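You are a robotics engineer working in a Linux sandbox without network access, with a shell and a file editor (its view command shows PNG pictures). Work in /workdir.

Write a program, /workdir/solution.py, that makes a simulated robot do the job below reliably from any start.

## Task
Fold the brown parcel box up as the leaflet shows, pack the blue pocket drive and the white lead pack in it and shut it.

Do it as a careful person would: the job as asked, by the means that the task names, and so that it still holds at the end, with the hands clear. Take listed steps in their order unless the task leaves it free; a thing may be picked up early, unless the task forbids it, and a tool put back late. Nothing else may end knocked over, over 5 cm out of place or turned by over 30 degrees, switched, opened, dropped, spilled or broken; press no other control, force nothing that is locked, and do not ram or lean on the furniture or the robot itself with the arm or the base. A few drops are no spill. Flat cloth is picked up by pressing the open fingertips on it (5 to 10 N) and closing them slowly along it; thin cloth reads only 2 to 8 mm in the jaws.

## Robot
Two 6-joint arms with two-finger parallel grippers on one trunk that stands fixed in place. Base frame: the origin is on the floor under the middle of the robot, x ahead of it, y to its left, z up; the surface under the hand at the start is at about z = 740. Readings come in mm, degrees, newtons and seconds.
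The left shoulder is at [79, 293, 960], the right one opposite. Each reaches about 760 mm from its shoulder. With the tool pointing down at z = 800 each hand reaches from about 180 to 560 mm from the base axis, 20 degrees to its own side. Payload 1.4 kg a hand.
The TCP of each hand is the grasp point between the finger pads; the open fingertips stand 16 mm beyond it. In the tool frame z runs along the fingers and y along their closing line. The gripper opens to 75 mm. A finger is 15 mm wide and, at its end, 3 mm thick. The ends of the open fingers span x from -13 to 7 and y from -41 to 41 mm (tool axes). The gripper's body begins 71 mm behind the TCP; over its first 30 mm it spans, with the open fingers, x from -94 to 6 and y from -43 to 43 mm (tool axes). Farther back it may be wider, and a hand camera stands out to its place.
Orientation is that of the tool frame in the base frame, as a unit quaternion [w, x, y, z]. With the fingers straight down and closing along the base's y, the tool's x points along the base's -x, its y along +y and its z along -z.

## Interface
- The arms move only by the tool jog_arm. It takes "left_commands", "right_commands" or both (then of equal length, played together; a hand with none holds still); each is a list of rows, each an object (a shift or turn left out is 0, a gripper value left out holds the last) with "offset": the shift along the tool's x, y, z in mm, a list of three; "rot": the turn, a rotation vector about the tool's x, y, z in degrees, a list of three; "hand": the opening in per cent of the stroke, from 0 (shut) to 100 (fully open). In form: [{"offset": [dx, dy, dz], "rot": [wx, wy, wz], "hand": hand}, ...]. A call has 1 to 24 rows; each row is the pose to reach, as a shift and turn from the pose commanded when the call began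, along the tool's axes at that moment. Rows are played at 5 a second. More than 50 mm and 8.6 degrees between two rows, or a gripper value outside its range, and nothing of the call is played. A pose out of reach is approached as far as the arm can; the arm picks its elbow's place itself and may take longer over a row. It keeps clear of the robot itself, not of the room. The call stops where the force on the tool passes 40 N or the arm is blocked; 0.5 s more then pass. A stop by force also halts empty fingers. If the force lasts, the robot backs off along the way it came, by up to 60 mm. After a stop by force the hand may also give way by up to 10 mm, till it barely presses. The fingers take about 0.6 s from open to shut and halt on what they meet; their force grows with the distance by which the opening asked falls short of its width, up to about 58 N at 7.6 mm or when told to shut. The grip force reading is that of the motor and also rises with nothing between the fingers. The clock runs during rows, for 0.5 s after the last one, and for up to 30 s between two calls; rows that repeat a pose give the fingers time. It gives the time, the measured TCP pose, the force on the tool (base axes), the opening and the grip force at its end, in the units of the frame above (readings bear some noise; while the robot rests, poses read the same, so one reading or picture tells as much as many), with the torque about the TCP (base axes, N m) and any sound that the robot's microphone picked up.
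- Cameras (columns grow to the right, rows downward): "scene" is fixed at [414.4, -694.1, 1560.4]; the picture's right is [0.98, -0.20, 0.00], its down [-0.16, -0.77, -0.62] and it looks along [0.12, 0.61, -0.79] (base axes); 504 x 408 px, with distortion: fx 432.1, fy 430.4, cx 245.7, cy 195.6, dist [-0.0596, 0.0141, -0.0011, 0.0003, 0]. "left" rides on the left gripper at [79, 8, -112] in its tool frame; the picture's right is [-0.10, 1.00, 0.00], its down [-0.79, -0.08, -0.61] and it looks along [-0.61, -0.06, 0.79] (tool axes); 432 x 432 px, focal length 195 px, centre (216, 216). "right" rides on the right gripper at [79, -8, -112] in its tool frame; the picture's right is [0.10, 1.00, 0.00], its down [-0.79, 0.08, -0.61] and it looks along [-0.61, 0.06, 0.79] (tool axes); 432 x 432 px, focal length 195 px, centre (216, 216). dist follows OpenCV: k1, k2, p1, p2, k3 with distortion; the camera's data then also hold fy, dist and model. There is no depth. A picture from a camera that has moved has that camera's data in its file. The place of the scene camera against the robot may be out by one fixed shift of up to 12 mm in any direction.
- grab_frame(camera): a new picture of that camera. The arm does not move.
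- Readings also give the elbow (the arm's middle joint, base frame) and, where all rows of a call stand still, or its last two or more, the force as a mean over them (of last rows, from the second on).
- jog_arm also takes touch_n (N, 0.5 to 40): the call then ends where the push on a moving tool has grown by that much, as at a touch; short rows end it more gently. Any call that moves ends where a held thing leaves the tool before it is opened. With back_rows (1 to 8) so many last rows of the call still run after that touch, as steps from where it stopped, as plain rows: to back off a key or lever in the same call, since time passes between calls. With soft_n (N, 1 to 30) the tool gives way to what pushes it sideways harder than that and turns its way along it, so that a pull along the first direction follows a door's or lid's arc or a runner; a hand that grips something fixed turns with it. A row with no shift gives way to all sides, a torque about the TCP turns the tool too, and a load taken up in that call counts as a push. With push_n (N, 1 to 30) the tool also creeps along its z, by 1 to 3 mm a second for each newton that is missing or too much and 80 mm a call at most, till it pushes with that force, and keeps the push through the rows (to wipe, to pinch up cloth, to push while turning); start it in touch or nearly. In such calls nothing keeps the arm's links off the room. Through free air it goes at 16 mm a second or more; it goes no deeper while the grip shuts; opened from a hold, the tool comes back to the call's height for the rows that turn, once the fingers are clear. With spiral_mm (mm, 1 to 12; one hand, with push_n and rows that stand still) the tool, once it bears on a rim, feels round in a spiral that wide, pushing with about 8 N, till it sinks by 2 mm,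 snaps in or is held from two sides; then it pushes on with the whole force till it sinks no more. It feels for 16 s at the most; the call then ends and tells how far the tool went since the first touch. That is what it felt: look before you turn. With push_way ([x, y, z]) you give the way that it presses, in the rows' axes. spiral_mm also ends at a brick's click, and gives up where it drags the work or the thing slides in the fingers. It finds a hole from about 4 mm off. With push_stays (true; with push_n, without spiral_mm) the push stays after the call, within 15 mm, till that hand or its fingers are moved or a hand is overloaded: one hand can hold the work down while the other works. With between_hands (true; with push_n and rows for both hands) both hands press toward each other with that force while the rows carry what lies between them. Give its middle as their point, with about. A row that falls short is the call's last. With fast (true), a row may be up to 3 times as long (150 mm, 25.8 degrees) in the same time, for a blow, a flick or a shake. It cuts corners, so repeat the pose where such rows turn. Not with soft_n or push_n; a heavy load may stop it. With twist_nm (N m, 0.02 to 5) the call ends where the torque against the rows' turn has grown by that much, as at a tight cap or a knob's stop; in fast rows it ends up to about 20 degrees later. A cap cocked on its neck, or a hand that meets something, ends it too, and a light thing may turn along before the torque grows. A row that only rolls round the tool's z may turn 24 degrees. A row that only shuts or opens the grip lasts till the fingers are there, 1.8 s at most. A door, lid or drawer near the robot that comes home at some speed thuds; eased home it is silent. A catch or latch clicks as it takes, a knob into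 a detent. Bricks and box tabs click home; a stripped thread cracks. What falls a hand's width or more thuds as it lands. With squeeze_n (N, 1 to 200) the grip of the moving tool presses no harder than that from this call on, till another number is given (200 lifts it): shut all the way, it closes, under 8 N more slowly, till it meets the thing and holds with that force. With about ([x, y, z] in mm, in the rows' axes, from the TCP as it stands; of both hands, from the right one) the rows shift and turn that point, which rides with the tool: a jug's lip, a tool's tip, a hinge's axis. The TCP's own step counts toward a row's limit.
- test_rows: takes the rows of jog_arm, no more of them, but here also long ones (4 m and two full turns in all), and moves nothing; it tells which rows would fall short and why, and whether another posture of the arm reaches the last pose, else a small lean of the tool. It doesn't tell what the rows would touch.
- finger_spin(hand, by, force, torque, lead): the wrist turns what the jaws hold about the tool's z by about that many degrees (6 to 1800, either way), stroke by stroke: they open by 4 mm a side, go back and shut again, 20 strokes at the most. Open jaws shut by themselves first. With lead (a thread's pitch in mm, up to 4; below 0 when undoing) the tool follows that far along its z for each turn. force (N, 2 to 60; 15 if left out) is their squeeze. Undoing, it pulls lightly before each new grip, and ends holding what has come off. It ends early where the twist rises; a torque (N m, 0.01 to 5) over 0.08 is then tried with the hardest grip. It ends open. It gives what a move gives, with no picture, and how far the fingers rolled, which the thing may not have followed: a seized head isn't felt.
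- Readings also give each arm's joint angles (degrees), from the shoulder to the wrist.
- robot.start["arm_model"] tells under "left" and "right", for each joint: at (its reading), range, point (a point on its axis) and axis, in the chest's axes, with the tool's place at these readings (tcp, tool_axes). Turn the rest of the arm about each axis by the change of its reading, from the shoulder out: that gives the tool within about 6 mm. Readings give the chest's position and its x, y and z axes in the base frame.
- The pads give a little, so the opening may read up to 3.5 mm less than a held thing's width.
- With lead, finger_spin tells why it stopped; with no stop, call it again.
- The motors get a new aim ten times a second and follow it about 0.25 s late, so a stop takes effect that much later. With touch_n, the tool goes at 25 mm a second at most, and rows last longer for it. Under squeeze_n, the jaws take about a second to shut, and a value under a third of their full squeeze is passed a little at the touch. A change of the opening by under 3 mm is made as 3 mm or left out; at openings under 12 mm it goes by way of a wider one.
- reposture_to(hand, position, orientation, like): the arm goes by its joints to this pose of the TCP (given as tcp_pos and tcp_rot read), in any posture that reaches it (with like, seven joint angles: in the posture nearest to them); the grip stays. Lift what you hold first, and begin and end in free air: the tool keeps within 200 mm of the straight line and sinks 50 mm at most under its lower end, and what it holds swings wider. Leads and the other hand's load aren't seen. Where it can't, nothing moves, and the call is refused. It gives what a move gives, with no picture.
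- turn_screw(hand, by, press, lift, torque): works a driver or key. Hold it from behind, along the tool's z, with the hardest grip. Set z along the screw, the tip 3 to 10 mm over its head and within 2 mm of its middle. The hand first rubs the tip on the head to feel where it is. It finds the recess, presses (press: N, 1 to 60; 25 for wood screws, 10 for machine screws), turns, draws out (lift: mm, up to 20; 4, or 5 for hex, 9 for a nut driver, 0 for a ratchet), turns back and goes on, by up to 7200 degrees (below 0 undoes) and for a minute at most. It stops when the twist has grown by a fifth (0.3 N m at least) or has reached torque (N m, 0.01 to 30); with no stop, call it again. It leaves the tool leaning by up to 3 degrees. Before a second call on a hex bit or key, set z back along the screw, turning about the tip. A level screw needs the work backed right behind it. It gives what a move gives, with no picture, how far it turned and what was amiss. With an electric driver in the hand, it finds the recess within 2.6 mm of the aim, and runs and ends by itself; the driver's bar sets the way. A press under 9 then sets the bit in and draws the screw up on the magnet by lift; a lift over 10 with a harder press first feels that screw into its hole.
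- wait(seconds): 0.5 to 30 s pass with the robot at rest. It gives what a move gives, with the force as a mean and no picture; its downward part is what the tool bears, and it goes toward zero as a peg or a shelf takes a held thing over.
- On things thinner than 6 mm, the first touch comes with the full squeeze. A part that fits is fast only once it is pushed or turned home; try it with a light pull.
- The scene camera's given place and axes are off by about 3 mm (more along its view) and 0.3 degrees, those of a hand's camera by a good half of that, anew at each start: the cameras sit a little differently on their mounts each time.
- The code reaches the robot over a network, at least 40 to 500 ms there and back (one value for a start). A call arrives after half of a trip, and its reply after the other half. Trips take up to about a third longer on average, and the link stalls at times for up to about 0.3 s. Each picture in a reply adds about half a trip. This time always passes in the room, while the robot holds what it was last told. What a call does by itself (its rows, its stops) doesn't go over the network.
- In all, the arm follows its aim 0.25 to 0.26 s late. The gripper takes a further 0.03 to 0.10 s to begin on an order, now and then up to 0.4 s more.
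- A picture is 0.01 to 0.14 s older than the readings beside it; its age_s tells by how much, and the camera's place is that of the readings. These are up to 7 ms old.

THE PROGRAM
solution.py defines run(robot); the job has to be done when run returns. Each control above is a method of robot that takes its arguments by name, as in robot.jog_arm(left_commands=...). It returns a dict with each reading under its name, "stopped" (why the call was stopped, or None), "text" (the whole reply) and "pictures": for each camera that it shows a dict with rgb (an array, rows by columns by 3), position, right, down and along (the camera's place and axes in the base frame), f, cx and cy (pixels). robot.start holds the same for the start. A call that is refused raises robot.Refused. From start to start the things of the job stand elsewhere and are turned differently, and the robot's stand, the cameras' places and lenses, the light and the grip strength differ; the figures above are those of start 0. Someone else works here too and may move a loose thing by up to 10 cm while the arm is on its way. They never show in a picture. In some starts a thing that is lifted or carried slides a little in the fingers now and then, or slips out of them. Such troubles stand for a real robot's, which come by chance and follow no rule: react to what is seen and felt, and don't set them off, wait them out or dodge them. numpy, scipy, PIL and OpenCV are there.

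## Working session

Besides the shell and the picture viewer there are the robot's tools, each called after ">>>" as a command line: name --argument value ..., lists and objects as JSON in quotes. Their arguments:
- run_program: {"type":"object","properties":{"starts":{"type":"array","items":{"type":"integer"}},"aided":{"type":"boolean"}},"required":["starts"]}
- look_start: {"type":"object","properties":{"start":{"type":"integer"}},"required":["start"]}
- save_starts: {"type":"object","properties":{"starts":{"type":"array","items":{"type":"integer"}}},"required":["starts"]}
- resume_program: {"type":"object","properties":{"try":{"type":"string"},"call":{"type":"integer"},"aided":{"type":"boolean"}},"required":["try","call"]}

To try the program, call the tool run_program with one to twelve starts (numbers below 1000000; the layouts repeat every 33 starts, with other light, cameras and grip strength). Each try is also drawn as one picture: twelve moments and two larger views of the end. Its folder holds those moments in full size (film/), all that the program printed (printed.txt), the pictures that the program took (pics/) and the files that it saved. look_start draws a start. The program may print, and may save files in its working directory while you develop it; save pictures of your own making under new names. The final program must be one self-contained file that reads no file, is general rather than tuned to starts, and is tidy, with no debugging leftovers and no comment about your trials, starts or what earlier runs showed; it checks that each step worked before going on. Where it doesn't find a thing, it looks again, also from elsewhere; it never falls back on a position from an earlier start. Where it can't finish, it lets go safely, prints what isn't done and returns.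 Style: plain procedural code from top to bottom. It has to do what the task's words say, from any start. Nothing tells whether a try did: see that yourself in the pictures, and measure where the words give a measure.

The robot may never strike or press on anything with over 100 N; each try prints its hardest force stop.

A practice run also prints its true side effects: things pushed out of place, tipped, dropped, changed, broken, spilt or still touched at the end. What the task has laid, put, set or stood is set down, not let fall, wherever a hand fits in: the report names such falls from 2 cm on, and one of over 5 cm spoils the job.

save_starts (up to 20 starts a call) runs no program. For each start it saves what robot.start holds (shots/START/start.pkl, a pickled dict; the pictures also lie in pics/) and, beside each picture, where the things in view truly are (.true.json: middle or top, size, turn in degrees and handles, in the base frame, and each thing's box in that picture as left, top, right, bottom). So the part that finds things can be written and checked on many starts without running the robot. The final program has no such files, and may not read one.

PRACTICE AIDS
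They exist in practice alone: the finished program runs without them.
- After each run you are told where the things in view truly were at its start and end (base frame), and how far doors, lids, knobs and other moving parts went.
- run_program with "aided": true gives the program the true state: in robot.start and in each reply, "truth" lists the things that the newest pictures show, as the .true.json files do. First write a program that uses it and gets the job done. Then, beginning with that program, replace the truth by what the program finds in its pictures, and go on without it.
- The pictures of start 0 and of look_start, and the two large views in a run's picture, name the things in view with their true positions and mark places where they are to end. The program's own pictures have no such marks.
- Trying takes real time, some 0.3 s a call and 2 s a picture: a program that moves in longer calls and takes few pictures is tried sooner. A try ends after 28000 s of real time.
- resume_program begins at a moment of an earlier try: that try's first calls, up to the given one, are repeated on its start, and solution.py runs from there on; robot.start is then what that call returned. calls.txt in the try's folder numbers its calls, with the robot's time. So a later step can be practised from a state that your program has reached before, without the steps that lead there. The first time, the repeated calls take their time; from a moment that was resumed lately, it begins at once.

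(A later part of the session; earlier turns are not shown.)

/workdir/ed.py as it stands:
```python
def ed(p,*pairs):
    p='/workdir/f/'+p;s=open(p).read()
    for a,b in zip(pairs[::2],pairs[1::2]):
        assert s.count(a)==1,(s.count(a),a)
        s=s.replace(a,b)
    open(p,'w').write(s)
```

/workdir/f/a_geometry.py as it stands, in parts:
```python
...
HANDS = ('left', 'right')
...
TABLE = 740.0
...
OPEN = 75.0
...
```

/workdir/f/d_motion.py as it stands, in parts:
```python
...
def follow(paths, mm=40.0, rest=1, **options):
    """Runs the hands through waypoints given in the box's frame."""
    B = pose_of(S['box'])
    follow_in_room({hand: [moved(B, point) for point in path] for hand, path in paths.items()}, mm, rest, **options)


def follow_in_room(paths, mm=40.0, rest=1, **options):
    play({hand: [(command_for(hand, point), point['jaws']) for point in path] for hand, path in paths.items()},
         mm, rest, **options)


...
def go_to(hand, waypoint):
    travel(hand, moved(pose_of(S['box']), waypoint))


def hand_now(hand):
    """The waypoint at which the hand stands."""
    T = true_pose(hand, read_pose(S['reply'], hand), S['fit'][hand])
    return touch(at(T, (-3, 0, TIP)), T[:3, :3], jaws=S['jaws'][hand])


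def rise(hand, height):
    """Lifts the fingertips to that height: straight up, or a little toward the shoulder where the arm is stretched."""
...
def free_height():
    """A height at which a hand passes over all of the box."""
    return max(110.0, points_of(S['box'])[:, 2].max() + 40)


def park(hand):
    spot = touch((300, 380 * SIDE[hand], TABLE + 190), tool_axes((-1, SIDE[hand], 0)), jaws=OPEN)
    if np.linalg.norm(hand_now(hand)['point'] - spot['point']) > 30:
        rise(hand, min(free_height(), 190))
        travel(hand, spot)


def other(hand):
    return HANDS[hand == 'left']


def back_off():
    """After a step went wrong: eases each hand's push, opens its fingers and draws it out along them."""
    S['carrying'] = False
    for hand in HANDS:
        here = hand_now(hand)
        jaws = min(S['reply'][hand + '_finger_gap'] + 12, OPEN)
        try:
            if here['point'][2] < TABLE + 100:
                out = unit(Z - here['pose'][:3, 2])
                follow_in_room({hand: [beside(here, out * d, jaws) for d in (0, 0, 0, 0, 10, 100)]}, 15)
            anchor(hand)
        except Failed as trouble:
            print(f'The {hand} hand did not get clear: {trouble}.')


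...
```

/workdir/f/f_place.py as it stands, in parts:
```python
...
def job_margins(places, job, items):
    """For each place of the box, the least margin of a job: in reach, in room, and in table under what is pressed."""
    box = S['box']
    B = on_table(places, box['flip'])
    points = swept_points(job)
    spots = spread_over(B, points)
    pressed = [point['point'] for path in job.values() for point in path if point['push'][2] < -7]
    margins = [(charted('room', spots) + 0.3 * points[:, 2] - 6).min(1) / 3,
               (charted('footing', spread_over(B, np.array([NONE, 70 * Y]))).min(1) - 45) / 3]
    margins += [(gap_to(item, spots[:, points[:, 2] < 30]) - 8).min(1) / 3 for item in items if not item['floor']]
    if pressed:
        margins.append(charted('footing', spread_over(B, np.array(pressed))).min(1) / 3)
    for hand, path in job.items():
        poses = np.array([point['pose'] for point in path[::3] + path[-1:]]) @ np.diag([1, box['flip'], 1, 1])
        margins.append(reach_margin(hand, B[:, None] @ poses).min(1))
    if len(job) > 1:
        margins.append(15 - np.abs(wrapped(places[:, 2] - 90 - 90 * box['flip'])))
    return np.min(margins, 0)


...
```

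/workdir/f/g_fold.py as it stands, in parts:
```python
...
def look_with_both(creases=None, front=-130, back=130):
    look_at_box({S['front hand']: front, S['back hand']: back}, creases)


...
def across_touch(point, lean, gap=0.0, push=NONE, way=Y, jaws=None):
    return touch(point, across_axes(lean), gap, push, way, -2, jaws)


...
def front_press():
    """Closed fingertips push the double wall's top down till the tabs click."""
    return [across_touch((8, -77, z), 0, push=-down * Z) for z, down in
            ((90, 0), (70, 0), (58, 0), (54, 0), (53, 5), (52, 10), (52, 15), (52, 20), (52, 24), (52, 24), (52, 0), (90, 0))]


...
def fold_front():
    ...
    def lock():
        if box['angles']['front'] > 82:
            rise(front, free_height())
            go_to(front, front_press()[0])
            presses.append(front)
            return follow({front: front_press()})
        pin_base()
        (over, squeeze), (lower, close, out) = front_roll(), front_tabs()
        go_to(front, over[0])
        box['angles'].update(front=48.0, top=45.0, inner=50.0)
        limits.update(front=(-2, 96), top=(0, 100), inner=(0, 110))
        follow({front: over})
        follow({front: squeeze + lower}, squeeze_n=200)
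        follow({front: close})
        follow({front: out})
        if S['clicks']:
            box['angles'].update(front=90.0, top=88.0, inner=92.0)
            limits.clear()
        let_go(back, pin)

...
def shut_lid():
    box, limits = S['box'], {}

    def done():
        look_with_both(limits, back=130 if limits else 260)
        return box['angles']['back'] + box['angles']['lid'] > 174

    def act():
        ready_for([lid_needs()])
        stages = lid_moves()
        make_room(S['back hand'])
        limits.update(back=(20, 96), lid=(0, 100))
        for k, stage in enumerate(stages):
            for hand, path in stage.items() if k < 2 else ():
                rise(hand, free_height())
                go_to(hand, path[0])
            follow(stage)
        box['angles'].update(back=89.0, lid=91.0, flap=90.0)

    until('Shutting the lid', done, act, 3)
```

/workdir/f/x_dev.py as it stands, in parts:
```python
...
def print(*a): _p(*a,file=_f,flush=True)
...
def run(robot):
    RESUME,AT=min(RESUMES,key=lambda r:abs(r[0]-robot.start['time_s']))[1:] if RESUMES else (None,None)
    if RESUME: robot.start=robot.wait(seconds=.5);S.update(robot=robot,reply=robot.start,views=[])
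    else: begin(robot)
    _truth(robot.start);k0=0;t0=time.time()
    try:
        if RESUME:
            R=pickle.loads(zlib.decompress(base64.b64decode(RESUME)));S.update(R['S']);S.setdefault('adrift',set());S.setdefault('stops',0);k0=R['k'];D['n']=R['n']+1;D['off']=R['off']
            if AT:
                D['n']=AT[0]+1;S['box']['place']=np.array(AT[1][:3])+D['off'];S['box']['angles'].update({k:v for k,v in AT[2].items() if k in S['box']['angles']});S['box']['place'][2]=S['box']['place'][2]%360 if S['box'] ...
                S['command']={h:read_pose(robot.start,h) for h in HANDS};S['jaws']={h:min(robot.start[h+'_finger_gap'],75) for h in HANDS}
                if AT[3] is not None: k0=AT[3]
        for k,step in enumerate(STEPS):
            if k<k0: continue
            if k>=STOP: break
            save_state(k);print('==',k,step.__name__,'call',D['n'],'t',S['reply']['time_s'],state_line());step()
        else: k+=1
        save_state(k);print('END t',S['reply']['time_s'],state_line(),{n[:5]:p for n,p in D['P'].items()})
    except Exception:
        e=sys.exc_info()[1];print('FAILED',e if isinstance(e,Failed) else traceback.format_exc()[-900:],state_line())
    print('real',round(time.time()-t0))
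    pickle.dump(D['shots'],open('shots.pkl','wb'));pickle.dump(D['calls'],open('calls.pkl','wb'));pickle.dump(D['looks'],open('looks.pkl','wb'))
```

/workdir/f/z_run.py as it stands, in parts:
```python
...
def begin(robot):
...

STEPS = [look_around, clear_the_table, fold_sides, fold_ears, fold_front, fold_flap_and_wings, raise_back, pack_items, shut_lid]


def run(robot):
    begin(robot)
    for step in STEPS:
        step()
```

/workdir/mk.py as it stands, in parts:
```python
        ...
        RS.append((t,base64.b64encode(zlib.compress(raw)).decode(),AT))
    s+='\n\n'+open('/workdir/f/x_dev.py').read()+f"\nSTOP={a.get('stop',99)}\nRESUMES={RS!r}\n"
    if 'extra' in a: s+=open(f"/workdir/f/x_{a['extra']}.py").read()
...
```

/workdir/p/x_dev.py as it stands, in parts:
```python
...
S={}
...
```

```bash
cd /workdir && python3 - <<'E'
from ed import ed
ed('g_fold.py','''    """Closed fingertips push the double wall's top down till the tabs click."""
    return [across_touch((8, -77, z), 0, push=-down * Z) for z, down in
            ((90, 0), (70, 0), (58, 0), (54, 0), (53, 5), (52, 10), (52, 15), (52, 20), (52, 24), (52, 24), (52, 0), (90, 0))]
''','''    """Closed fingertips push the double wall's top down till its tabs are home."""
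    hand = S['front hand']
    path = [across_touch((8, -77, z), 0, push=-down * Z) for z, down in ((90, 0), (58, 0), (54, 0), (52, 8), (52, 16), (52, 24))]
    park(other(hand))
    rise(hand, free_height())
    go_to(hand, path[0])
    follow({hand: path}, 20)
    follow({hand: path[-1:] * 10}, push_n=24)
    follow({hand: path[-2::-1]}, 20)
''','''            rise(front, free_height())
            go_to(front, front_press()[0])
            presses.append(front)
            return follow({front: front_press()})
''','''            presses.append(front)
            return front_press()
''','''    box, limits = S['box'], {}

    def done():
        look_with_both(limits, back=130 if limits else 260)
''','''    box = S['box']
    limits = {name: (box['angles'][name] - 18, box['angles'][name] + 8) for name in ('back', 'lid')}

    def done():
        look_with_both(limits, back=130 if box['angles']['back'] > 60 else 260)
''')
ed('d_motion.py','''def back_off():
    """After a step went wrong: eases each hand's push, opens its fingers and draws it out along them."""
    S['carrying'] = False
    for hand in HANDS:
        here = hand_now(hand)
        jaws = min(S['reply'][hand + '_finger_gap'] + 12, OPEN)
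        try:
            if here['point'][2] < TABLE + 100:
''','''def put_down(hand):
    """Lowers what the hand holds till something bears it."""
    for _ in range(3):
        here = hand_now(hand)
        follow_in_room({hand: [here] * 22}, push_n=4, push_way=(here['pose'][:3, :3].T @ -Z).tolist())
        if here['point'][2] - hand_now(hand)['point'][2] < 5:
            break


def back_off():
    """After a step went wrong: eases each hand's push, opens its fingers and draws it out along them."""
    carrying, S['carrying'] = S['carrying'], False
    for hand in HANDS:
        try:
            if carrying and S['jaws'][hand] == 0 and S['reply'][hand + '_finger_gap'] > 30:
                put_down(hand)
            here = hand_now(hand)
            jaws = min(S['reply'][hand + '_finger_gap'] + 12, OPEN)
            if here['point'][2] < TABLE + 100 or jaws < 20:
''')
ed('z_run.py','''STEPS = [look_around, clear_the_table, fold_sides, fold_ears, fold_front, fold_flap_and_wings, raise_back, pack_items, shut_lid]


def run(robot):
    begin(robot)
    for step in STEPS:
        step()''','''STEPS = [look_around, clear_the_table, fold_sides, fold_ears, fold_front, fold_flap_and_wings, raise_back, pack_items,
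         shut_lid]


def run(robot):
    begin(robot)
    for k, step in enumerate(STEPS):
        try:
            step()
        except Failed as trouble:
            back_off()
            print(f'Stopped: {trouble}. Not done:', ', '.join(left.__name__.replace('_', ' ') for left in STEPS[k:]))
            break
    else:
        print('The box is folded, packed and shut.')
    for hand in HANDS:
        with suppress(Failed):
            park(hand)''')
ed('x_dev.py',"        else: k+=1\n","        else: k+=1;[park(h) for h in HANDS]\n")
E
python3 mock.py 14 0 2 && python3 mk.py
```

```text
14 |1 home[388 -84 180] |2 drag_[402 -88 190] |3 |4 |5 |6 |7 carry[388 -72 180] move_[425 -76 0] move_[353 -76 0] |8 {'l:move_item:118<w:47<act:179': -2} t 854 pics 68 cpu 4
0 |1 home[388 -84 180] |2 drag_[386 -100 167] |3 carry[388 -84 180] |4 |5 |6 |7 move_[425 -88 0] pull_[563 136 115] move_[353 -88 0] |8 carry[388 -84 174]  t 865 pics 71 cpu 6
2 |1 home[388 -84 180] |2 carry[364 -84 180] carry[348 -96 174] |3 carry[388 -84 180] |4 |5 |6 |7 move_[425 -88 0] move_[353 -88 0] |8 carry[388 -72 174]  t 885 pics 70 cpu 12
```

>>> run_program --starts '[0,2,3,16,20,22]' --aided true

```text
start 0: the program ran to its end; ended at 950 s after 475 calls; force stops 1, the hardest at 40 N; side effects: none; picture: runs/070_start0/film.png
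truly, at the start (base frame, mm): brown parcel box middle [527.0, -114.0, 741.0], turned 167.0 degrees; blue pocket drive middle [673.0, 95.0, 748.0], turned -155.0 degrees; brown parcel box inside top [527.0, -115.0, 743.0], turned 167.0 degrees; white lead pack middle [490.0, 202.0, 750.0], turned -130.0 degrees; brown parcel box lid flap middle [460.0, -410.0, 741.0], turned to 0.0 degrees (shut 90.0, open 0.0); brown parcel box right front ear middle [445.0, 15.0, 741.0], turned to -0.0 degrees (shut 90.0, open 0.0); brown parcel box right lid wing middle [385.0, -297.0, 741.0], turned to 0.0 degrees (shut 90.0, open 0.0); brown parcel box inner wall middle [562.0, 44.0, 741.0], turned to 0.0 degrees (shut 90.0, open 0.0); brown parcel box lid middle [482.0, -316.0, 741.0], turned to 0.0 degrees (shut 90.0, open 0.0); brown parcel box wall top middle [556.0, 17.0, 741.0], turned to -0.0 degrees (shut 90.0, open 0.0); brown parcel box front wall middle [550.0, -10.0, 741.0], turned to -0.0 degrees (shut 90.0, open 0.0); brown parcel box right side middle [421.0, -90.0, 741.0], turned to 0.0 degrees (shut 90.0, open 0.0); brown parcel box left lid wing middle [577.0, -340.0, 741.0], turned to 0.0 degrees (shut 90.0, open 0.0); brown parcel box right back ear middle [398.0, -193.0, 741.0], turned to 0.0 degrees (shut 90.0, open 0.0); brown parcel box back wall middle [504.0, -217.0, 741.0], turned to -0.0 degrees (shut 90.0, open 0.0); brown parcel box left front ear middle [656.0, -33.0, 741.0], turned to -0.0 degrees (shut 90.0, open 0.0)
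truly, at the end (base frame, mm): brown parcel box middle [386.0, -72.0, 741.0], turned 178.0 degrees; blue pocket drive middle [673.0, 95.0, 748.0], turned -155.0 degrees; brown parcel box inside top [386.0, -74.0, 743.0], turned 178.0 degrees; white lead pack middle [490.0, 202.0, 750.0], turned -130.0 degrees; brown parcel box lid flap middle [378.0, -330.0, 856.0], turned to 38.5 degrees (shut 90.0, open 0.0); brown parcel box wall top middle [388.0, 7.0, 791.0], turned to 82.6 degrees (shut 90.0, open 0.0); brown parcel box lid middle [380.0, -264.0, 791.0], turned to 33.0 degrees (shut 90.0, open 0.0); brown parcel box front wall middle [388.0, 10.0, 766.0], turned to 89.5 degrees (shut 90.0, open 0.0); brown parcel box right lid wing middle [298.0, -253.0, 807.0], turned to 82.0 degrees (shut 90.0, open 0.0); brown parcel box inner wall middle [388.0, 3.0, 767.0], turned to 96.5 degrees (shut 90.0, open 0.0); brown parcel box left lid wing middle [461.0, -257.0, 807.0], turned to 86.3 degrees (shut 90.0, open 0.0); brown parcel box left side middle [471.0, -74.0, 766.0], turned to 88.8 degrees (shut 90.0, open 0.0); brown parcel box right side middle [302.0, -69.0, 766.0], turned to 88.7 degrees (shut 90.0, open 0.0); brown parcel box back wall middle [383.0, -178.0, 743.0], turned to 3.7 degrees (shut 90.0, open 0.0); brown parcel box right back ear middle [325.0, -156.0, 767.0], turned to 74.5 degrees (shut 90.0, open 0.0); brown parcel box left back ear middle [441.0, -157.0, 767.0], turned to 79.9 degrees (shut 90.0, open 0.0)
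truly, parts that move: brown parcel box lid flap turns from 90 (shut) to 0 (open) degrees: 0 at the start, 0 to 99.4 on the way, 38.5 at the end; brown parcel box right front ear turns from 90 (shut) to 0 (open) degrees: -0 at the start, -1.5 to 112.5 on the way, 89.9 at the end; brown parcel box right lid wing turns from 90 (shut) to 0 (open) degrees: 0 at the start, 0 to 131.6 on the way, 82 at the end; brown parcel box inner wall turns from 90 (shut) to 0 (open) degrees: 0 at the start, 0 to 98.8 on the way, 96.5 at the end; brown parcel box lid turns from 90 (shut) to 0 (open) degrees: 0 at the start, -0.4 to 67.7 on the way, 33 at the end; brown parcel box wall top turns from 90 (shut) to 0 (open) degrees: -0 at the start, -0.1 to 93.2 on the way, 82.6 at the end; brown parcel box front wall turns from 90 (shut) to 0 (open) degrees: -0 at the start, -0 to 94.1 on the way, 89.5 at the end; brown parcel box right side turns from 90 (shut) to 0 (open) degrees: 0 at the start, 0 to 135.1 on the way, 88.7 at the end

start 2: the program ran to its end; ended at 1077 s after 492 calls; force stops 1, the hardest at 40 N; side effects: none; picture: runs/070_start2/film.png
truly, at the start (base frame, mm): brown parcel box middle [328.0, -24.0, 741.0], turned -169.0 degrees; blue pocket drive middle [448.0, 198.0, 748.0], turned -48.0 degrees; brown parcel box inside top [329.0, -25.0, 743.0], turned -169.0 degrees; white lead pack middle [317.0, 272.0, 750.0], turned 179.0 degrees; brown parcel box right side middle [222.0, -45.0, 741.0], turned to 0.0 degrees (shut 90.0, open 0.0); brown parcel box right back ear middle [242.0, -148.0, 741.0], turned to 0.0 degrees (shut 90.0, open 0.0); brown parcel box right front ear middle [201.0, 61.0, 741.0], turned to -0.0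 degrees (shut 90.0, open 0.0); brown parcel box back wall middle [349.0, -128.0, 741.0], turned to -0.0 degrees (shut 90.0, open 0.0); brown parcel box front wall middle [308.0, 81.0, 741.0], turned to -0.0 degrees (shut 90.0, open 0.0); brown parcel box wall top middle [302.0, 108.0, 741.0], turned to -0.0 degrees (shut 90.0, open 0.0); brown parcel box inner wall middle [297.0, 135.0, 741.0], turned to 0.0 degrees (shut 90.0, open 0.0); brown parcel box left side middle [435.0, -2.0, 741.0], turned to 0.0 degrees (shut 90.0, open 0.0); brown parcel box left back ear middle [455.0, -106.0, 741.0], turned to 0.0 degrees (shut 90.0, open 0.0); brown parcel box left front ear middle [414.0, 103.0, 741.0], turned to -0.0 degrees (shut 90.0, open 0.0); brown parcel box right lid wing middle [273.0, -249.0, 741.0], turned to 0.0 degrees (shut 90.0, open 0.0); brown parcel box lid middle [369.0, -227.0, 741.0], turned to 0.0 degrees (shut 90.0, open 0.0)
truly, at the end (base frame, mm): brown parcel box middle [366.0, -80.0, 741.0], turned 173.0 degrees; blue pocket drive middle [448.0, 198.0, 748.0], turned -48.0 degrees; brown parcel box inside top [366.0, -81.0, 743.0], turned 173.0 degrees; white lead pack middle [317.0, 272.0, 750.0], turned 179.0 degrees; brown parcel box lid flap middle [332.0, -342.0, 842.0], turned to 48.6 degrees (shut 90.0, open 0.0); brown parcel box wall top middle [376.0, -2.0, 791.0], turned to 80.8 degrees (shut 90.0, open 0.0); brown parcel box lid middle [341.0, -274.0, 782.0], turned to 30.3 degrees (shut 90.0, open 0.0); brown parcel box left lid wing middle [422.0, -277.0, 800.0], turned to 86.3 degrees (shut 90.0, open 0.0); brown parcel box right lid wing middle [261.0, -257.0, 800.0], turned to 84.1 degrees (shut 90.0, open 0.0); brown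 parcel box front wall middle [377.0, 1.0, 766.0], turned to 89.5 degrees (shut 90.0, open 0.0); brown parcel box inner wall middle [376.0, -6.0, 767.0], turned to 98.3 degrees (shut 90.0, open 0.0); brown parcel box right side middle [282.0, -69.0, 766.0], turned to 88.7 degrees (shut 90.0, open 0.0); brown parcel box left side middle [450.0, -91.0, 766.0], turned to 88.7 degrees (shut 90.0, open 0.0); brown parcel box back wall middle [353.0, -185.0, 742.0], turned to 1.1 degrees (shut 90.0, open 0.0); brown parcel box right back ear middle [298.0, -158.0, 767.0], turned to 73.7 degrees (shut 90.0, open 0.0); brown parcel box left back ear middle [413.0, -169.0, 767.0], turned to 80.7 degrees (shut 90.0, open 0.0)
truly, parts that move: brown parcel box right side turns from 90 (shut) to 0 (open) degrees: 0 at the start, 0 to 134.7 on the way, 88.7 at the end; brown parcel box right back ear turns from 90 (shut) to 0 (open) degrees: 0 at the start, -3 to 93.1 on the way, 73.7 at the end; brown parcel box right front ear turns from 90 (shut) to 0 (open) degrees: -0 at the start, -2.7 to 115.1 on the way, 89.8 at the end; brown parcel box back wall turns from 90 (shut) to 0 (open) degrees: -0 at the start, -0.3 to 1.2 on the way, 1.1 at the end; brown parcel box front wall turns from 90 (shut) to 0 (open) degrees: -0 at the start, -0 to 94.7 on the way, 89.5 at the end; brown parcel box wall top turns from 90 (shut) to 0 (open) degrees: -0 at the start, -1.3 to 92 on the way, 80.8 at the end; brown parcel box inner wall turns from 90 (shut) to 0 (open) degrees: 0 at the start, -1 to 109.6 on the way, 98.3 at the end; brown parcel box left side turns from 90 (shut) to 0 (open) degrees: 0 at the start, 0 to 137.9 on the way, 88.7 at the end

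start 3: the program ran to its end; ended at 1272 s after 632 calls; force stops 3, the hardest at 40 N; side effects: none; picture: runs/070_start3/film.png
truly, at the start (base frame, mm): brown parcel box middle [530.0, -216.0, 741.0], turned 19.0 degrees; blue pocket drive middle [510.0, 257.0, 748.0], turned -13.0 degrees; brown parcel box inside top [530.0, -214.0, 743.0], turned 19.0 degrees; white lead pack middle [362.0, 261.0, 750.0], turned 112.0 degrees; brown parcel box left front ear middle [462.0, -353.0, 741.0], turned to -0.0 degrees (shut 90.0, open 0.0); brown parcel box left side middle [427.0, -251.0, 741.0], turned to 0.0 degrees (shut 90.0, open 0.0); brown parcel box inner wall middle [582.0, -369.0, 741.0], turned to 0.0 degrees (shut 90.0, open 0.0); brown parcel box wall top middle [573.0, -343.0, 741.0], turned to -0.0 degrees (shut 90.0, open 0.0); brown parcel box front wall middle [564.0, -317.0, 741.0], turned to -0.0 degrees (shut 90.0, open 0.0); brown parcel box left back ear middle [393.0, -151.0, 741.0], turned to 0.0 degrees (shut 90.0, open 0.0)
truly, at the end (base frame, mm): brown parcel box middle [394.0, -37.0, 742.0], turned -12.0 degrees; brown parcel box inside top [394.0, -36.0, 743.0], turned -12.0 degrees; white lead pack middle [367.0, 347.0, 750.0], turned 120.0 degrees; brown parcel box lid flap middle [446.0, 219.0, 850.0], turned to 33.9 degrees (shut 90.0, open 0.0); brown parcel box wall top middle [378.0, -114.0, 791.0], turned to 86.5 degrees (shut 90.0, open 0.0); brown parcel box lid middle [432.0, 151.0, 787.0], turned to 36.0 degrees (shut 90.0, open 0.0); brown parcel box left lid wing middle [351.0, 159.0, 804.0], turned to 84.8 degrees (shut 90.0, open 0.0); brown parcel box right lid wing middle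 [510.0, 127.0, 804.0], turned to 86.2 degrees (shut 90.0, open 0.0); brown parcel box front wall middle [377.0, -118.0, 766.0], turned to 89.4 degrees (shut 90.0, open 0.0); brown parcel box inner wall middle [379.0, -111.0, 767.0], turned to 92.6 degrees (shut 90.0, open 0.0); brown parcel box right side middle [476.0, -54.0, 766.0], turned to 89.0 degrees (shut 90.0, open 0.0); brown parcel box left side middle [311.0, -20.0, 766.0], turned to 88.9 degrees (shut 90.0, open 0.0); brown parcel box back wall middle [415.0, 67.0, 741.0], turned to -0.0 degrees (shut 90.0, open 0.0); brown parcel box left back ear middle [354.0, 59.0, 766.0], turned to 73.1 degrees (shut 90.0, open 0.0); brown parcel box right back ear middle [466.0, 32.0, 766.0], turned to 82.0 degrees (shut 90.0, open 0.0); ring binder middle [831.0, 325.0, 899.0], turned -90.0 degrees
truly, parts that move: brown parcel box left front ear turns from 90 (shut) to 0 (open) degrees: -0 at the start, -1.1 to 116.6 on the way, 89.6 at the end; brown parcel box left side turns from 90 (shut) to 0 (open) degrees: 0 at the start, 0 to 133.8 on the way, 88.9 at the end; brown parcel box inner wall turns from 90 (shut) to 0 (open) degrees: 0 at the start, 0 to 99.5 on the way, 92.6 at the end; brown parcel box wall top turns from 90 (shut) to 0 (open) degrees: -0 at the start, -0.1 to 96.4 on the way, 86.5 at the end; brown parcel box front wall turns from 90 (shut) to 0 (open) degrees: -0 at the start, -0 to 94.2 on the way, 89.4 at the end; brown parcel box left back ear turns from 90 (shut) to 0 (open) degrees: 0 at the start, -1.2 to 101.3 on the way, 73.1 at the end; brown parcel box lid flap turns from 90 (shut) to 0 (open) degrees: 0 at the start, 0 to 95.1 on the way, 33.9 at the end; brown parcel box back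 wall turns from 90 (shut) to 0 (open) degrees: -0 at the start, -0.3 to 0.3 on the way, -0 at the end

start 16: the program ran to its end; ended at 1346 s after 543 calls; force stops 0; side effects: none; picture: runs/070_start16/film.png
truly, at the start (base frame, mm): brown parcel box middle [525.0, -115.0, 741.0], turned 171.0 degrees; blue pocket drive middle [685.0, 164.0, 748.0], turned -99.0 degrees; brown parcel box inside top [524.0, -116.0, 743.0], turned 171.0 degrees; white lead pack middle [571.0, 231.0, 750.0], turned 82.0 degrees; brown parcel box right back ear middle [401.0, -202.0, 741.0], turned to 0.0 degrees (shut 90.0, open 0.0); brown parcel box right side middle [417.0, -98.0, 741.0], turned to 0.0 degrees (shut 90.0, open 0.0); brown parcel box right lid wing middle [394.0, -307.0, 741.0], turned to 0.0 degrees (shut 90.0, open 0.0); brown parcel box back wall middle [508.0, -220.0, 741.0], turned to -0.0 degrees (shut 90.0, open 0.0); brown parcel box lid middle [492.0, -319.0, 741.0], turned to 0.0 degrees (shut 90.0, open 0.0); brown parcel box right front ear middle [434.0, 9.0, 741.0], turned to -0.0 degrees (shut 90.0, open 0.0); brown parcel box front wall middle [541.0, -10.0, 741.0], turned to -0.0 degrees (shut 90.0, open 0.0); brown parcel box lid flap middle [477.0, -415.0, 741.0], turned to 0.0 degrees (shut 90.0, open 0.0); brown parcel box left back ear middle [615.0, -236.0, 741.0], turned to 0.0 degrees (shut 90.0, open 0.0); brown parcel box wall top middle [546.0, 18.0, 741.0], turned to -0.0 degrees (shut 90.0, open 0.0); brown parcel box left side middle [632.0, -132.0, 741.0], turned to 0.0 degrees (shut 90.0, open 0.0); brown parcel box left lid wing middle [589.0, -338.0, 741.0], turned to 0.0 degrees (shut 90.0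, open 0.0)
truly, at the end (base frame, mm): brown parcel box middle [439.0, -72.0, 741.0], turned 177.0 degrees; blue pocket drive middle [685.0, 164.0, 748.0], turned -99.0 degrees; brown parcel box inside top [438.0, -74.0, 743.0], turned 177.0 degrees; white lead pack middle [571.0, 231.0, 750.0], turned 82.0 degrees; brown parcel box lid flap middle [426.0, -327.0, 862.0], turned to 38.1 degrees (shut 90.0, open 0.0); brown parcel box lid middle [429.0, -262.0, 796.0], turned to 29.9 degrees (shut 90.0, open 0.0); brown parcel box wall top middle [442.0, 6.0, 791.0], turned to 80.4 degrees (shut 90.0, open 0.0); brown parcel box right lid wing middle [348.0, -249.0, 812.0], turned to 84.1 degrees (shut 90.0, open 0.0); brown parcel box left lid wing middle [510.0, -257.0, 812.0], turned to 87.2 degrees (shut 90.0, open 0.0); brown parcel box front wall middle [443.0, 10.0, 766.0], turned to 89.5 degrees (shut 90.0, open 0.0); brown parcel box inner wall middle [442.0, 3.0, 767.0], turned to 98.6 degrees (shut 90.0, open 0.0); brown parcel box left side middle [523.0, -76.0, 766.0], turned to 88.7 degrees (shut 90.0, open 0.0); brown parcel box right side middle [354.0, -68.0, 766.0], turned to 88.6 degrees (shut 90.0, open 0.0); brown parcel box back wall middle [433.0, -178.0, 745.0], turned to 8.1 degrees (shut 90.0, open 0.0); brown parcel box right back ear middle [377.0, -153.0, 767.0], turned to 77.2 degrees (shut 90.0, open 0.0); brown parcel box left back ear middle [492.0, -156.0, 767.0], turned to 84.3 degrees (shut 90.0, open 0.0)
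truly, parts that move: brown parcel box right back ear turns from 90 (shut) to 0 (open) degrees: 0 at the start, -1 to 99.3 on the way, 77.2 at the end; brown parcel box right side turns from 90 (shut) to 0 (open) degrees: 0 at the start, 0 to 134.3 on the way, 88.6 at the end; brown parcel box right lid wing turns from 90 (shut) to 0 (open) degrees: 0 at the start, 0 to 135.2 on the way, 84.1 at the end; brown parcel box back wall turns from 90 (shut) to 0 (open) degrees: -0 at the start, -0.3 to 8.1 on the way, 8.1 at the end; brown parcel box lid turns from 90 (shut) to 0 (open) degrees: 0 at the start, -0.7 to 59.6 on the way, 29.9 at the end; brown parcel box right front ear turns from 90 (shut) to 0 (open) degrees: -0 at the start, -1 to 109.1 on the way, 89.6 at the end; brown parcel box front wall turns from 90 (shut) to 0 (open) degrees: -0 at the start, -0 to 93.8 on the way, 89.5 at the end; brown parcel box lid flap turns from 90 (shut) to 0 (open) degrees: 0 at the start, 0 to 109.3 on the way, 38.1 at the end

start 20: the program ran to its end; ended at 1212 s after 591 calls; force stops 0; side effects: none; picture: runs/070_start20/film.png
truly, at the start (base frame, mm): brown parcel box middle [347.0, -20.0, 741.0], turned -170.0 degrees; blue pocket drive middle [370.0, 213.0, 748.0], turned 14.0 degrees; brown parcel box inside top [347.0, -22.0, 743.0], turned -170.0 degrees; white lead pack middle [261.0, 299.0, 750.0], turned 100.0 degrees; brown parcel box right side middle [240.0, -39.0, 741.0], turned to 0.0 degrees (shut 90.0, open 0.0); brown parcel box right front ear middle [221.0, 67.0, 741.0], turned to -0.0 degrees (shut 90.0, open 0.0); brown parcel box right back ear middle [259.0, -143.0, 741.0], turned to 0.0 degrees (shut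 90.0, open 0.0); brown parcel box front wall middle [328.0, 85.0, 741.0], turned to -0.0 degrees (shut 90.0, open 0.0); brown parcel box back wall middle [366.0, -125.0, 741.0], turned to -0.0 degrees (shut 90.0, open 0.0); brown parcel box wall top middle [323.0, 112.0, 741.0], turned to -0.0 degrees (shut 90.0, open 0.0); brown parcel box inner wall middle [319.0, 139.0, 741.0], turned to 0.0 degrees (shut 90.0, open 0.0); brown parcel box left side middle [454.0, -1.0, 741.0], turned to 0.0 degrees (shut 90.0, open 0.0); brown parcel box left front ear middle [435.0, 105.0, 741.0], turned to -0.0 degrees (shut 90.0, open 0.0); brown parcel box left back ear middle [472.0, -105.0, 741.0], turned to 0.0 degrees (shut 90.0, open 0.0); brown parcel box right lid wing middle [287.0, -244.0, 741.0], turned to 0.0 degrees (shut 90.0, open 0.0); brown parcel box lid middle [384.0, -224.0, 741.0], turned to 0.0 degrees (shut 90.0, open 0.0)
truly, at the end (base frame, mm): brown parcel box middle [373.0, -3.0, 741.0], turned -174.0 degrees; blue pocket drive middle [450.0, 348.0, 748.0], turned 0.0 degrees; brown parcel box inside top [374.0, -4.0, 743.0], turned -174.0 degrees; white lead pack middle [260.0, 362.0, 750.0], turned 105.0 degrees; brown parcel box lid flap middle [402.0, -263.0, 850.0], turned to 36.5 degrees (shut 90.0, open 0.0); brown parcel box wall top middle [365.0, 75.0, 791.0], turned to 88.1 degrees (shut 90.0, open 0.0); brown parcel box lid middle [395.0, -195.0, 787.0], turned to 32.9 degrees (shut 90.0, open 0.0); brown parcel box right lid wing middle [313.0, -196.0, 804.0], turned to 84.8 degrees (shut 90.0, open 0.0); brown parcel box left lid wing middle [474.0, -178.0, 804.0], turned to 86.0 degrees (shut 90.0, open 0.0); brown parcel box front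 wall middle [364.0, 79.0, 766.0], turned to 89.4 degrees (shut 90.0, open 0.0); brown parcel box inner wall middle [365.0, 72.0, 767.0], turned to 91.1 degrees (shut 90.0, open 0.0); brown parcel box left side middle [457.0, 7.0, 766.0], turned to 89.2 degrees (shut 90.0, open 0.0); brown parcel box right side middle [289.0, -12.0, 766.0], turned to 89.0 degrees (shut 90.0, open 0.0); brown parcel box back wall middle [385.0, -108.0, 742.0], turned to 2.0 degrees (shut 90.0, open 0.0); brown parcel box right back ear middle [325.0, -94.0, 766.0], turned to 74.5 degrees (shut 90.0, open 0.0); brown parcel box left back ear middle [439.0, -78.0, 766.0], turned to 82.3 degrees (shut 90.0, open 0.0)
truly, parts that move: brown parcel box right side turns from 90 (shut) to 0 (open) degrees: 0 at the start, 0 to 132.4 on the way, 89 at the end; brown parcel box right front ear turns from 90 (shut) to 0 (open) degrees: -0 at the start, -0.6 to 117.9 on the way, 89.6 at the end; brown parcel box right back ear turns from 90 (shut) to 0 (open) degrees: 0 at the start, -0.6 to 99.9 on the way, 74.5 at the end; brown parcel box front wall turns from 90 (shut) to 0 (open) degrees: -0 at the start, -0.1 to 94.7 on the way, 89.4 at the end; brown parcel box back wall turns from 90 (shut) to 0 (open) degrees: -0 at the start, -0.4 to 2 on the way, 2 at the end; brown parcel box wall top turns from 90 (shut) to 0 (open) degrees: -0 at the start, -0.3 to 96.4 on the way, 88.1 at the end; brown parcel box inner wall turns from 90 (shut) to 0 (open) degrees: 0 at the start, -0.2 to 102.1 on the way, 91.1 at the end; brown parcel box left side turns from 90 (shut) to 0 (open) degrees: 0 at the start, 0 to 135.9 on the way, 89.2 at the end

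start 22: the program ran to its end; ended at 794 s after 361 calls; force stops 2, the hardest at 40 N; side effects: none; picture: runs/070_start22/film.png
truly, at the start (base frame, mm): brown parcel box middle [479.0, -118.0, 741.0], turned -150.0 degrees; blue pocket drive middle [664.0, 227.0, 748.0], turned -12.0 degrees; brown parcel box inside top [479.0, -120.0, 743.0], turned -150.0 degrees; white lead pack middle [643.0, 78.0, 750.0], turned -112.0 degrees; brown parcel box inner wall middle [398.0, 22.0, 741.0], turned to 0.0 degrees (shut 90.0, open 0.0); brown parcel box wall top middle [412.0, -2.0, 741.0], turned to -0.0 degrees (shut 90.0, open 0.0); brown parcel box front wall middle [426.0, -26.0, 741.0], turned to -0.0 degrees (shut 90.0, open 0.0); brown parcel box right front ear middle [331.0, -79.0, 741.0], turned to -0.0 degrees (shut 90.0, open 0.0); brown parcel box right lid wing middle [498.0, -350.0, 741.0], turned to 0.0 degrees (shut 90.0, open 0.0); brown parcel box right back ear middle [437.0, -264.0, 741.0], turned to 0.0 degrees (shut 90.0, open 0.0); brown parcel box left front ear middle [519.0, 29.0, 741.0], turned to -0.0 degrees (shut 90.0, open 0.0); brown parcel box right side middle [384.0, -172.0, 741.0], turned to 0.0 degrees (shut 90.0, open 0.0); brown parcel box left side middle [573.0, -64.0, 741.0], turned to 0.0 degrees (shut 90.0, open 0.0); brown parcel box lid middle [582.0, -298.0, 741.0], turned to 0.0 degrees (shut 90.0, open 0.0); brown parcel box back wall middle [531.0, -210.0, 741.0], turned to -0.0 degrees (shut 90.0, open 0.0)
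truly, at the end (base frame, mm): brown parcel box middle [423.0, -46.0, 742.0], turned -179.0 degrees; blue pocket drive middle [664.0, 227.0, 748.0], turned -12.0 degrees; brown parcel box inside top [423.0, -48.0, 743.0], turned -179.0 degrees; white lead pack middle [643.0, 78.0, 750.0], turned -112.0 degrees; brown parcel box wall top middle [421.0, 88.0, 741.0], turned to 0.0 degrees (shut 90.0, open 0.0); brown parcel box inner wall middle [420.0, 116.0, 742.0], turned to 0.1 degrees (shut 90.0, open 0.0); brown parcel box right front ear middle [363.0, 36.0, 770.0], turned to 80.2 degrees (shut 90.0, open 0.0); brown parcel box front wall middle [421.0, 60.0, 742.0], turned to -0.0 degrees (shut 90.0, open 0.0); brown parcel box back wall middle [424.0, -152.0, 742.0], turned to 0.1 degrees (shut 90.0, open 0.0); brown parcel box right back ear middle [336.0, -153.0, 766.0], turned to -2.2 degrees (shut 90.0, open 0.0); brown parcel box lid middle [426.0, -253.0, 742.0], turned to -0.1 degrees (shut 90.0, open 0.0); brown parcel box left front ear middle [528.0, 63.0, 750.0], turned to -1.4 degrees (shut 90.0, open 0.0); brown parcel box left back ear middle [531.0, -150.0, 750.0], turned to -1.4 degrees (shut 90.0, open 0.0); brown parcel box right lid wing middle [327.0, -258.0, 742.0], turned to 0.4 degrees (shut 90.0, open 0.0); brown parcel box left lid wing middle [524.0, -255.0, 742.0], turned to 0.4 degrees (shut 90.0, open 0.0); brown parcel box right side middle [335.0, -47.0, 766.0], turned to 82.5 degrees (shut 90.0, open 0.0)
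truly, parts that move: brown parcel box inner wall turns from 90 (shut) to 0 (open) degrees: 0 at the start, 0 to 0.1 on the way, 0.1 at the end; brown parcel box wall top turns from 90 (shut) to 0 (open) degrees: -0 at the start, -0.1 to 0.1 on the way, 0 at the end; brown parcel box front wall turns from 90 (shut) to 0 (open) degrees: -0 at the start, -0 to 0.3 on the way, -0 at the end; brown parcel box right front ear turns from 90 (shut) to 0 (open) degrees: -0 at the start, -3.7 to 95.6 on the way, 80.2 at the end; brown parcel box right lid wing turns from 90 (shut) to 0 (open) degrees: 0 at the start, 0 to 0.4 on the way, 0.4 at the end; brown parcel box right back ear turns from 90 (shut) to 0 (open) degrees: 0 at the start, -3.9 to 0.6 on the way, -2.2 at the end; brown parcel box left front ear turns from 90 (shut) to 0 (open) degrees: -0 at the start, -1.5 to 0.1 on the way, -1.4 at the end; brown parcel box right side turns from 90 (shut) to 0 (open) degrees: 0 at the start, 0 to 130.1 on the way, 82.5 at the end
```

```bash
cd /workdir; cat so.py; python3 so.py 070_start0; python3 so.py 070_start22
```

```text
# so.py RUNPREFIX [from-call]: compact out.txt
import sys,glob,re
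for d in sorted(glob.glob(f'runs/{sys.argv[1]}*')):
    print('##',d[5:]);out=[]
    for l in open(d+'/out.txt'):
        l=l.rstrip();m=re.match(r'(\d+) t(\d+) look \[(.*?)\] err \[(.*?)\] ?(.*)',l)
        if l.startswith('calibrated') or l.startswith('real') or l.startswith('== 0'): 
            if l.startswith('real'): out.append(l)
            continue
        if m:
            e=max(abs(float(x)) for x in m[4].split());p=','.join(m[3].split())
            out.append(f"{m[1]}[{p}]{'E%.0f'%e if e>2.5 else ''} {m[5]}".rstrip()+';')
        else:
            l=re.sub(r"the force on the tool passed its limit at 40 N.*?measured one","40N",l);l=l.replace("; the commanded pose is now the measured one","").replace("'","")
            out.append('\n'+l[:210]+'\n')
    print(re.sub(r'\n\s*\n','\n',' '.join(out)).strip())
## 070_start0
== 1 clear_the_table call 49 t 107.7
== 2 fold_sides call 49 t 107.7
 51[526,-118,167] s-=-1(0); 59[403,-110,163]; 67[405,-110,163] s-=16(16); 75[394,-108,164] s-=37(32); 83[396,-108,164] s-=68(67) fe-=8(-1) be-=-1(-1); 92[389,-107,164] s-=78(77) fe-=-1(-0) be-=1(-0); 101[380,-105,165] s-=82(81) fe-=-1(0) be-=1(1); 103[379,-103,165] s+=-2(0); 111[383,-105,165] s+=13(16); 119[395,-109,164] s+=26(29); 127[393,-107,164] s+=51(49); 135[392,-107,164] s+=69(68) fe+=-2(-1) be+=-2(-1); 144[400,-109,163] s+=78(76) fe+=-1(0) be+=-0(0); 152[375,-110,167]; 161[383,-113,167] s+=81(80) fe+=-2(-1) be+=-1(-1); 170[390,-115,166] s+=83(82) fe+=-1(0) be+=-0(0); 
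== 3 fold_ears call 170 t 363.6 s+:82 s-:79
 174[390,-115,166] fe+=-0(0) s+=83(82); 183[389,-85,179]; 196[388,-86,180] fe+=78(77) s+=84(82); 209[386,-84,180] fe+=82(81) s+=83(82); 213[385,-84,180] fe-=0(0) s-=80(79); 226[383,-84,181] fe-=83(82) s-=82(81); 230[383,-84,181] be+=0(-0) s+=83(82); 243[382,-85,179] be+=71(74) s+=83(82); 256[379,-87,178] be+=72(74) s+=83(82); 260[380,-87,178] be-=1(0) s-=82(81); 273[380,-86,177] be-=74(77) s-=82(81); 286[381,-87,177] be-=74(81) s-=82(81); 
== 4 fold_front call 286 t 562.9 be+:74 be-:81 fe+:81 fe-:82 s+:82 s-:81
 290[381,-86,177] F=1(0); 303[382,-86,177] F=2(0) T=-3(-0); 316[382,-87,177] F=32(30) T=-2(1); 319[382,-87,177] F=32(30) T=-2(1); 
  !! 326 [lock:1378, fold_front:1386] [heard: click, click]
 333[382,-85,177]; 344[382,-85,177]; 
== 5 fold_flap_and_wings call 344 t 680.3 be+:74 be-:80 F90 fe+:90 fe-:90 I96 s+:89 s-:89 T83
 347[382,-88,177] fl=-1(0); 355[383,-84,177] fl=18(18); 363[383,-86,177] fl=50(50); 365[383,-85,177] w+=1(1); 373[383,-85,177] w+=16(16); 381[389,-80,180] w+=37(36); 389[387,-79,180] w+=69(68); 398[388,-80,180] w+=84(82); 400[388,-81,180] w-=-1(0); 408[387,-80,180] w-=19(19); 416[380,-74,177] w-=38(38); 424[380,-75,177] w-=72(71); 433[384,-76,177] w-=88(86); 
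== 6 raise_back call 433 t 857.2 be+:74 be-:80 fl49 F90 fe+:90 fe-:90 I96 s+:89 s-:89 T83 w+:82 w-:86
 437[383,-73,177] fl=48(49); 449[384,-74,178] B=11(2) L=18(30) fl=57(36); 461[384,-77,178] B=15(3) L=17(32) fl=56(36); 
  !! 467 [act:1437, raise_back:1441] [stopped in row 6 (left hand): 40N]
Raising the back wall: stopped in row 6 (left hand): 40N.
 475[385,-73,178] B=4(4) L=32(33) fl=53(38); 
FAILED Raising the back wall did not work B4 be+:74 be-:80 fl38 F90 fe+:90 fe-:90 I96 L33 s+:89 s-:89 T83 w+:82 w-:86
 real 1729
## 070_start22
== 1 clear_the_table call 50 t 106.9
== 2 fold_sides call 50 t 106.9
 52[478,-118,210] s-=-0(0); 60[391,-139,213]; 68[393,-138,213] s-=13(13); 76[383,-147,214] s-=36(29); 84[383,-149,215] s-=64(63) fe-=2(0) be-=1(0); 93[374,-155,215] s-=76(75) fe-=-3(-1) be-=-0(-1); 103[417,-76,186]; 114[406,-78,187] s-=81(81) fe-=-2(-0) be-=0(-0); 125[396,-80,188] s-=84(83) fe-=-3(-1) be-=-1(-2); 127[395,-79,189] s+=0(0); 
137 t308 LOOK FAILED [395 -79 189] err [33.4  9.6  6.4] s+=12(0)
 147[362,-89,182] s+=1(0) s-=32(19); 157[424,-130,180]E3; 167[426,-131,180] s+=18(16); 177[432,-131,180] s+=31(30); 187[405,-157,181]; 197[404,-157,181]E3 s+=64(64); 208[411,-155,182] s+=73(73) fe+=-1(-1) be+=-0(-1); 216[398,10,210]; 226[405,14,209] s+=80(79) fe+=-0(0) be+=0(0); 
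  !! 229 [act:1143, fold_alone:1147] [stopped in row 19 (left hand): 40N]
Folding the side+: stopped in row 19 (left hand): 40N.
  !! 230 [back_off:675, fold_alone:1147] [stopped in row 12 (left hand): 40N]
The left hand did not get clear: stopped in row 12 (left hand): 40N.
 234[448,26,207]E6 s+=79(79) fe+=2(0) be+=0(0); 243[393,7,210]; 253[398,8,210] s+=83(82) fe+=-4(-4) be+=-2(-4); 
== 3 fold_ears call 253 t 596.5 be+:-4 fe+:-4 s+:82 s-:21
 257[398,9,210] fe+=-4(-4) s+=83(82); 266[427,-46,181]; 279[425,-47,181] fe+=77(77) s+=83(82); 292[421,-46,181] fe+=80(80) s+=83(82); 296[421,-46,181] fe-=-2(-1) s-=23(21); 309[421,-46,181] fe-=-1(-1) s-=21(21); 322[421,-46,181] fe-=-1(-1) s-=21(21); 335[421,-46,181] fe-=-1(-1) s-=21(21); 348[421,-46,181] fe-=-1(-1) s-=21(21); 361[421,-46,181] fe-=-1(-1) s-=21(21); 
FAILED Folding the front ear- did not work be+:-2 fe+:80 s+:82 s-:21
 real 1310
```

```bash
cd /workdir && python3 so.py 070_start2 | sed -n '1,16p' | head -16; python3 so.py 070_start3
```

```text
## 070_start2
== 1 clear_the_table call 49 t 114.0
== 2 fold_sides call 49 t 114.0
 51[337,-24,191] s-=-1(0); 61[338,-23,191] s-=10(11); 71[324,-27,191] s-=26(24); 79[326,-27,191] s-=53(50); 87[327,-26,191] s-=72(70) fe-=4(-0) be-=0(-0); 96[320,-29,191] s-=79(78) fe-=-1(-0) be-=0(-0); 105[312,-31,192] s-=82(81) fe-=-1(0) be-=1(1); 107[311,-30,192] s+=-1(0); 115[363,-85,180]; 123[362,-84,180] s+=17(18); 
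  !! 126 [act:1143, fold_alone:1147] [stopped in row 5 (right hand): 40N]
Folding the side+: stopped in row 5 (right hand): 40N.
 131[360,-84,180] s+=17(18); 139[370,-84,179] s+=33(32); 147[356,-97,174]; 155[352,-96,175] s+=69(68); 164[362,-97,174] s+=78(77) fe+=-0(0) be+=0(0); 172[352,-110,168]; 181[362,-114,167] s+=81(81) fe+=-2(-2) be+=-2(-2); 190[372,-117,166] s+=84(83) fe+=-4(-3) be+=-3(-3); 
== 3 fold_ears call 190 t 442.6 be+:-3 fe+:-3 s+:83 s-:80
 194[373,-118,166] fe+=-3(-3) s+=84(83); 203[391,-84,179]; 216[392,-85,178] fe+=81(80) s+=84(83); 220[392,-85,178] fe-=0(0) s-=81(80); 233[391,-85,178] fe-=82(80) s-=83(82); 237[391,-85,178] be+=-1(-2) s+=84(83); 250[390,-87,177] be+=69(71) s+=84(83); 263[390,-89,176] be+=72(74) s+=84(83); 267[390,-89,176] be-=1(1) s-=82(81); 280[391,-89,175] be-=76(78) s-=83(82); 293[391,-89,175] be-=79(81) s-=83(82); 
== 4 fold_front call 293 t 633.1 be+:74 be-:81 fe+:80 fe-:80 s+:83 s-:82
 297[392,-89,175] F=2(0); 310[392,-89,175] F=13(11) T=-5(-1); 323[391,-89,175] F=33(31) T=-2(1); 326[391,-89,175] F=33(31) T=-2(1); 340[391,-90,175] F=62(51) T=70(48) I=52(63); 353[391,-88,175] F=91(90) T=66(73) I=108(106); 
  !! 356 [front_press:1330, lock:1370] [heard: click, click]
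 364[392,-87,175] F=88(90) T=68(81) I=105(98); 
== 5 fold_flap_and_wings call 364 t 794.0 be+:73 be-:81 F90 fe+:90 fe-:90 I98 s+:89 s-:89 T81
 367[391,-89,175] fl=-1(0); 375[392,-85,175] fl=20(19); 383[391,-87,175] fl=59(56); 385[392,-87,175] w+=0(0); 393[391,-86,176] w+=19(19); 401[391,-86,176] w+=41(40); 409[388,-85,176] w+=72(72); 418[388,-84,176] w+=84(84); 420[388,-84,176] w-=0(0); 428[387,-84,175] w-=16(16); 436[379,-75,172] w-=35(36); 444[375,-77,173] w-=73(72); 453[375,-76,173] w-=87(86); 
== 6 raise_back call 453 t 983.5 be+:73 be-:81 fl56 F90 fe+:90 fe-:90 I98 s+:89 s-:89 T81 w+:84 w-:86
## 070_start3
== 1 clear_the_table call 51 t 108.4
== 2 fold_sides call 67 t 147.0
 70[529,-215,19] s-=-1(0); 79[392,-117,13]; 87[391,-117,12] s-=17(18); 95[379,-118,12] s-=38(33); 103[380,-118,12] s-=70(68) fe-=-1(-1) be-=-6(-1); 112[370,-121,12] s-=79(78) fe-=-0(-0) be-=-5(0); 121[354,-125,11] s-=82(81) fe-=1(0) be-=-10(0); 
124 t265 LOOK FAILED [ 354 -125   11] err [-0.5 -0.9  0.2] s+=0(0)
 136[354,-124,11] s-=82(81) s+=-2(0); 147[385,-88,0]; 155[386,-86,1] s+=14(16); 163[396,-84,1] s+=27(32); 171[395,-84,1] s+=68(66); 180[393,-92,1]; 
  !! 184 [act:1143, fold_alone:1147] [stopped in row 19 (right hand): 40N]
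Folding the side+: stopped in row 19 (right hand): 40N.
189 t404 LOOK FAILED [393 -92   1] err [-122.1  -38.7   -5.6] s+=68(67) fe+=0(-0) be+=0(-0)
 201[514,-54,7] s+=68(67) s-=81(80) fe+=-0(-0) be+=1(-0); 209[394,-95,1]; 
  !! 212 [act:1143, fold_alone:1147] [stopped in row 19 (right hand): 40N]
Folding the side+: stopped in row 19 (right hand): 40N.
218 t461 LOOK FAILED [394 -95   1] err [-178.1  -50.7   -3.1] s+=68(70) fe+=-0(-0) be+=1(-0)
 230[572,-43,5] s+=70(70) s-=81(79) fe+=-1(-0) be+=1(-0); 238[388,-83,1]; 
  !! 241 [act:1143, fold_alone:1147] [stopped in row 19 (right hand): 40N]
Folding the side+: stopped in row 19 (right hand): 40N.
246 t518 LOOK FAILED [388 -83   1] err [-124.6  -36.6    1.4] s+=70(70) fe+=-1(-0) be+=1(-0)
 256[510,-47,0] s+=70(70) s-=80(79) fe+=-0(-0) be+=0(-0); 264[383,-82,1]; 273[394,-82,1] s+=78(76) fe+=-2(-1) be+=0(-1); 284[377,-96,1]; 294[388,-93,1] s+=81(80) fe+=-2(-1) be+=-3(-1); 303[403,-92,1] s+=82(82) fe+=0(0) be+=-5(0); 
== 3 fold_ears call 303 t 638.6 s+:82 s-:79
 307[403,-92,1] fe+=-0(0) s+=83(82); 320[402,-92,2] fe+=78(79) s+=83(82); 333[404,-94,1] fe+=81(83) s+=84(82); 337[404,-93,1] fe-=0(0) s-=80(79); 350[404,-95,1] fe-=77(79) s-=82(81); 363[406,-96,1] fe-=79(82) s-=83(81); 367[406,-96,1] be+=-0(0) s+=83(81); 380[400,-97,1] be+=71(72) s+=83(82); 393[395,-96,2] be+=74(73) s+=83(82); 397[395,-96,2] be-=1(0) s-=82(81); 410[394,-97,2] be-=77(79) s-=82(81); 423[394,-97,2] be-=83(83) s-=82(81); 
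== 4 fold_front call 423 t 840.2 be+:73 be-:83 fe+:83 fe-:82 s+:82 s-:81
 426[393,-96,2] F=1(0); 439[394,-96,2] F=2(0) T=-3(0); 452[394,-95,2] F=32(30) T=-2(1); 456[394,-95,2] F=32(30) T=-2(1); 
  !! 463 [lock:1378, fold_front:1386] [heard: click, click]
 470[394,-95,2]; 481[394,-96,2]; 
== 5 fold_flap_and_wings call 481 t 957.6 be+:73 be-:83 F89 fe+:90 fe-:90 I92 s+:89 s-:89 T87
 484[393,-95,2] fl=-1(0); 492[394,-100,2] fl=15(16); 500[394,-97,2] fl=45(46); 502[394,-99,2] w+=-1(0); 
  !! 505 [act:1143, fold_alone:1147] [stopped in row 16 (left hand): the held thing left the tool]
 511[396,-100,1] w+=13(15); 
  !! 514 [act:1143, fold_alone:1147] [stopped in row 16 (left hand): the held thing left the tool]
  !! 515 [act:1143, fold_alone:1147] [stopped in row 1 (left hand): the held thing left the tool]
 521[399,-104,-2] w+=39(39); 530[389,-84,0]; 539[389,-84,0] w+=70(70); 548[389,-83,0] w+=85(85); 549[389,-83,0] w-=-0(0); 557[391,-83,0] w-=20(20); 565[392,-84,0] w-=47(47); 573[396,-84,-1] w-=72(71); 582[397,-84,-1] w-=87(86); 
== 6 raise_back call 582 t 1161.2 be+:72 be-:82 fl45 F89 fe+:90 fe-:90 I93 s+:90 s-:89 T87 w+:85 w-:86
 586[396,-84,-1] fl=44(45); 595[387,-49,-12]; 608[388,-47,-12] B=19(-0) L=7(32) fl=31(35); 620[388,-44,-11] B=17(-0) L=12(34) fl=37(34); 632[389,-39,-11] B=19(-0) L=11(36) fl=37(34); 
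FAILED Raising the back wall did not work be+:73 be-:82 fl34 F89 fe+:90 fe-:90 I93 L36 s+:89 s-:89 T86 w+:85 w-:86
 real 2190
```

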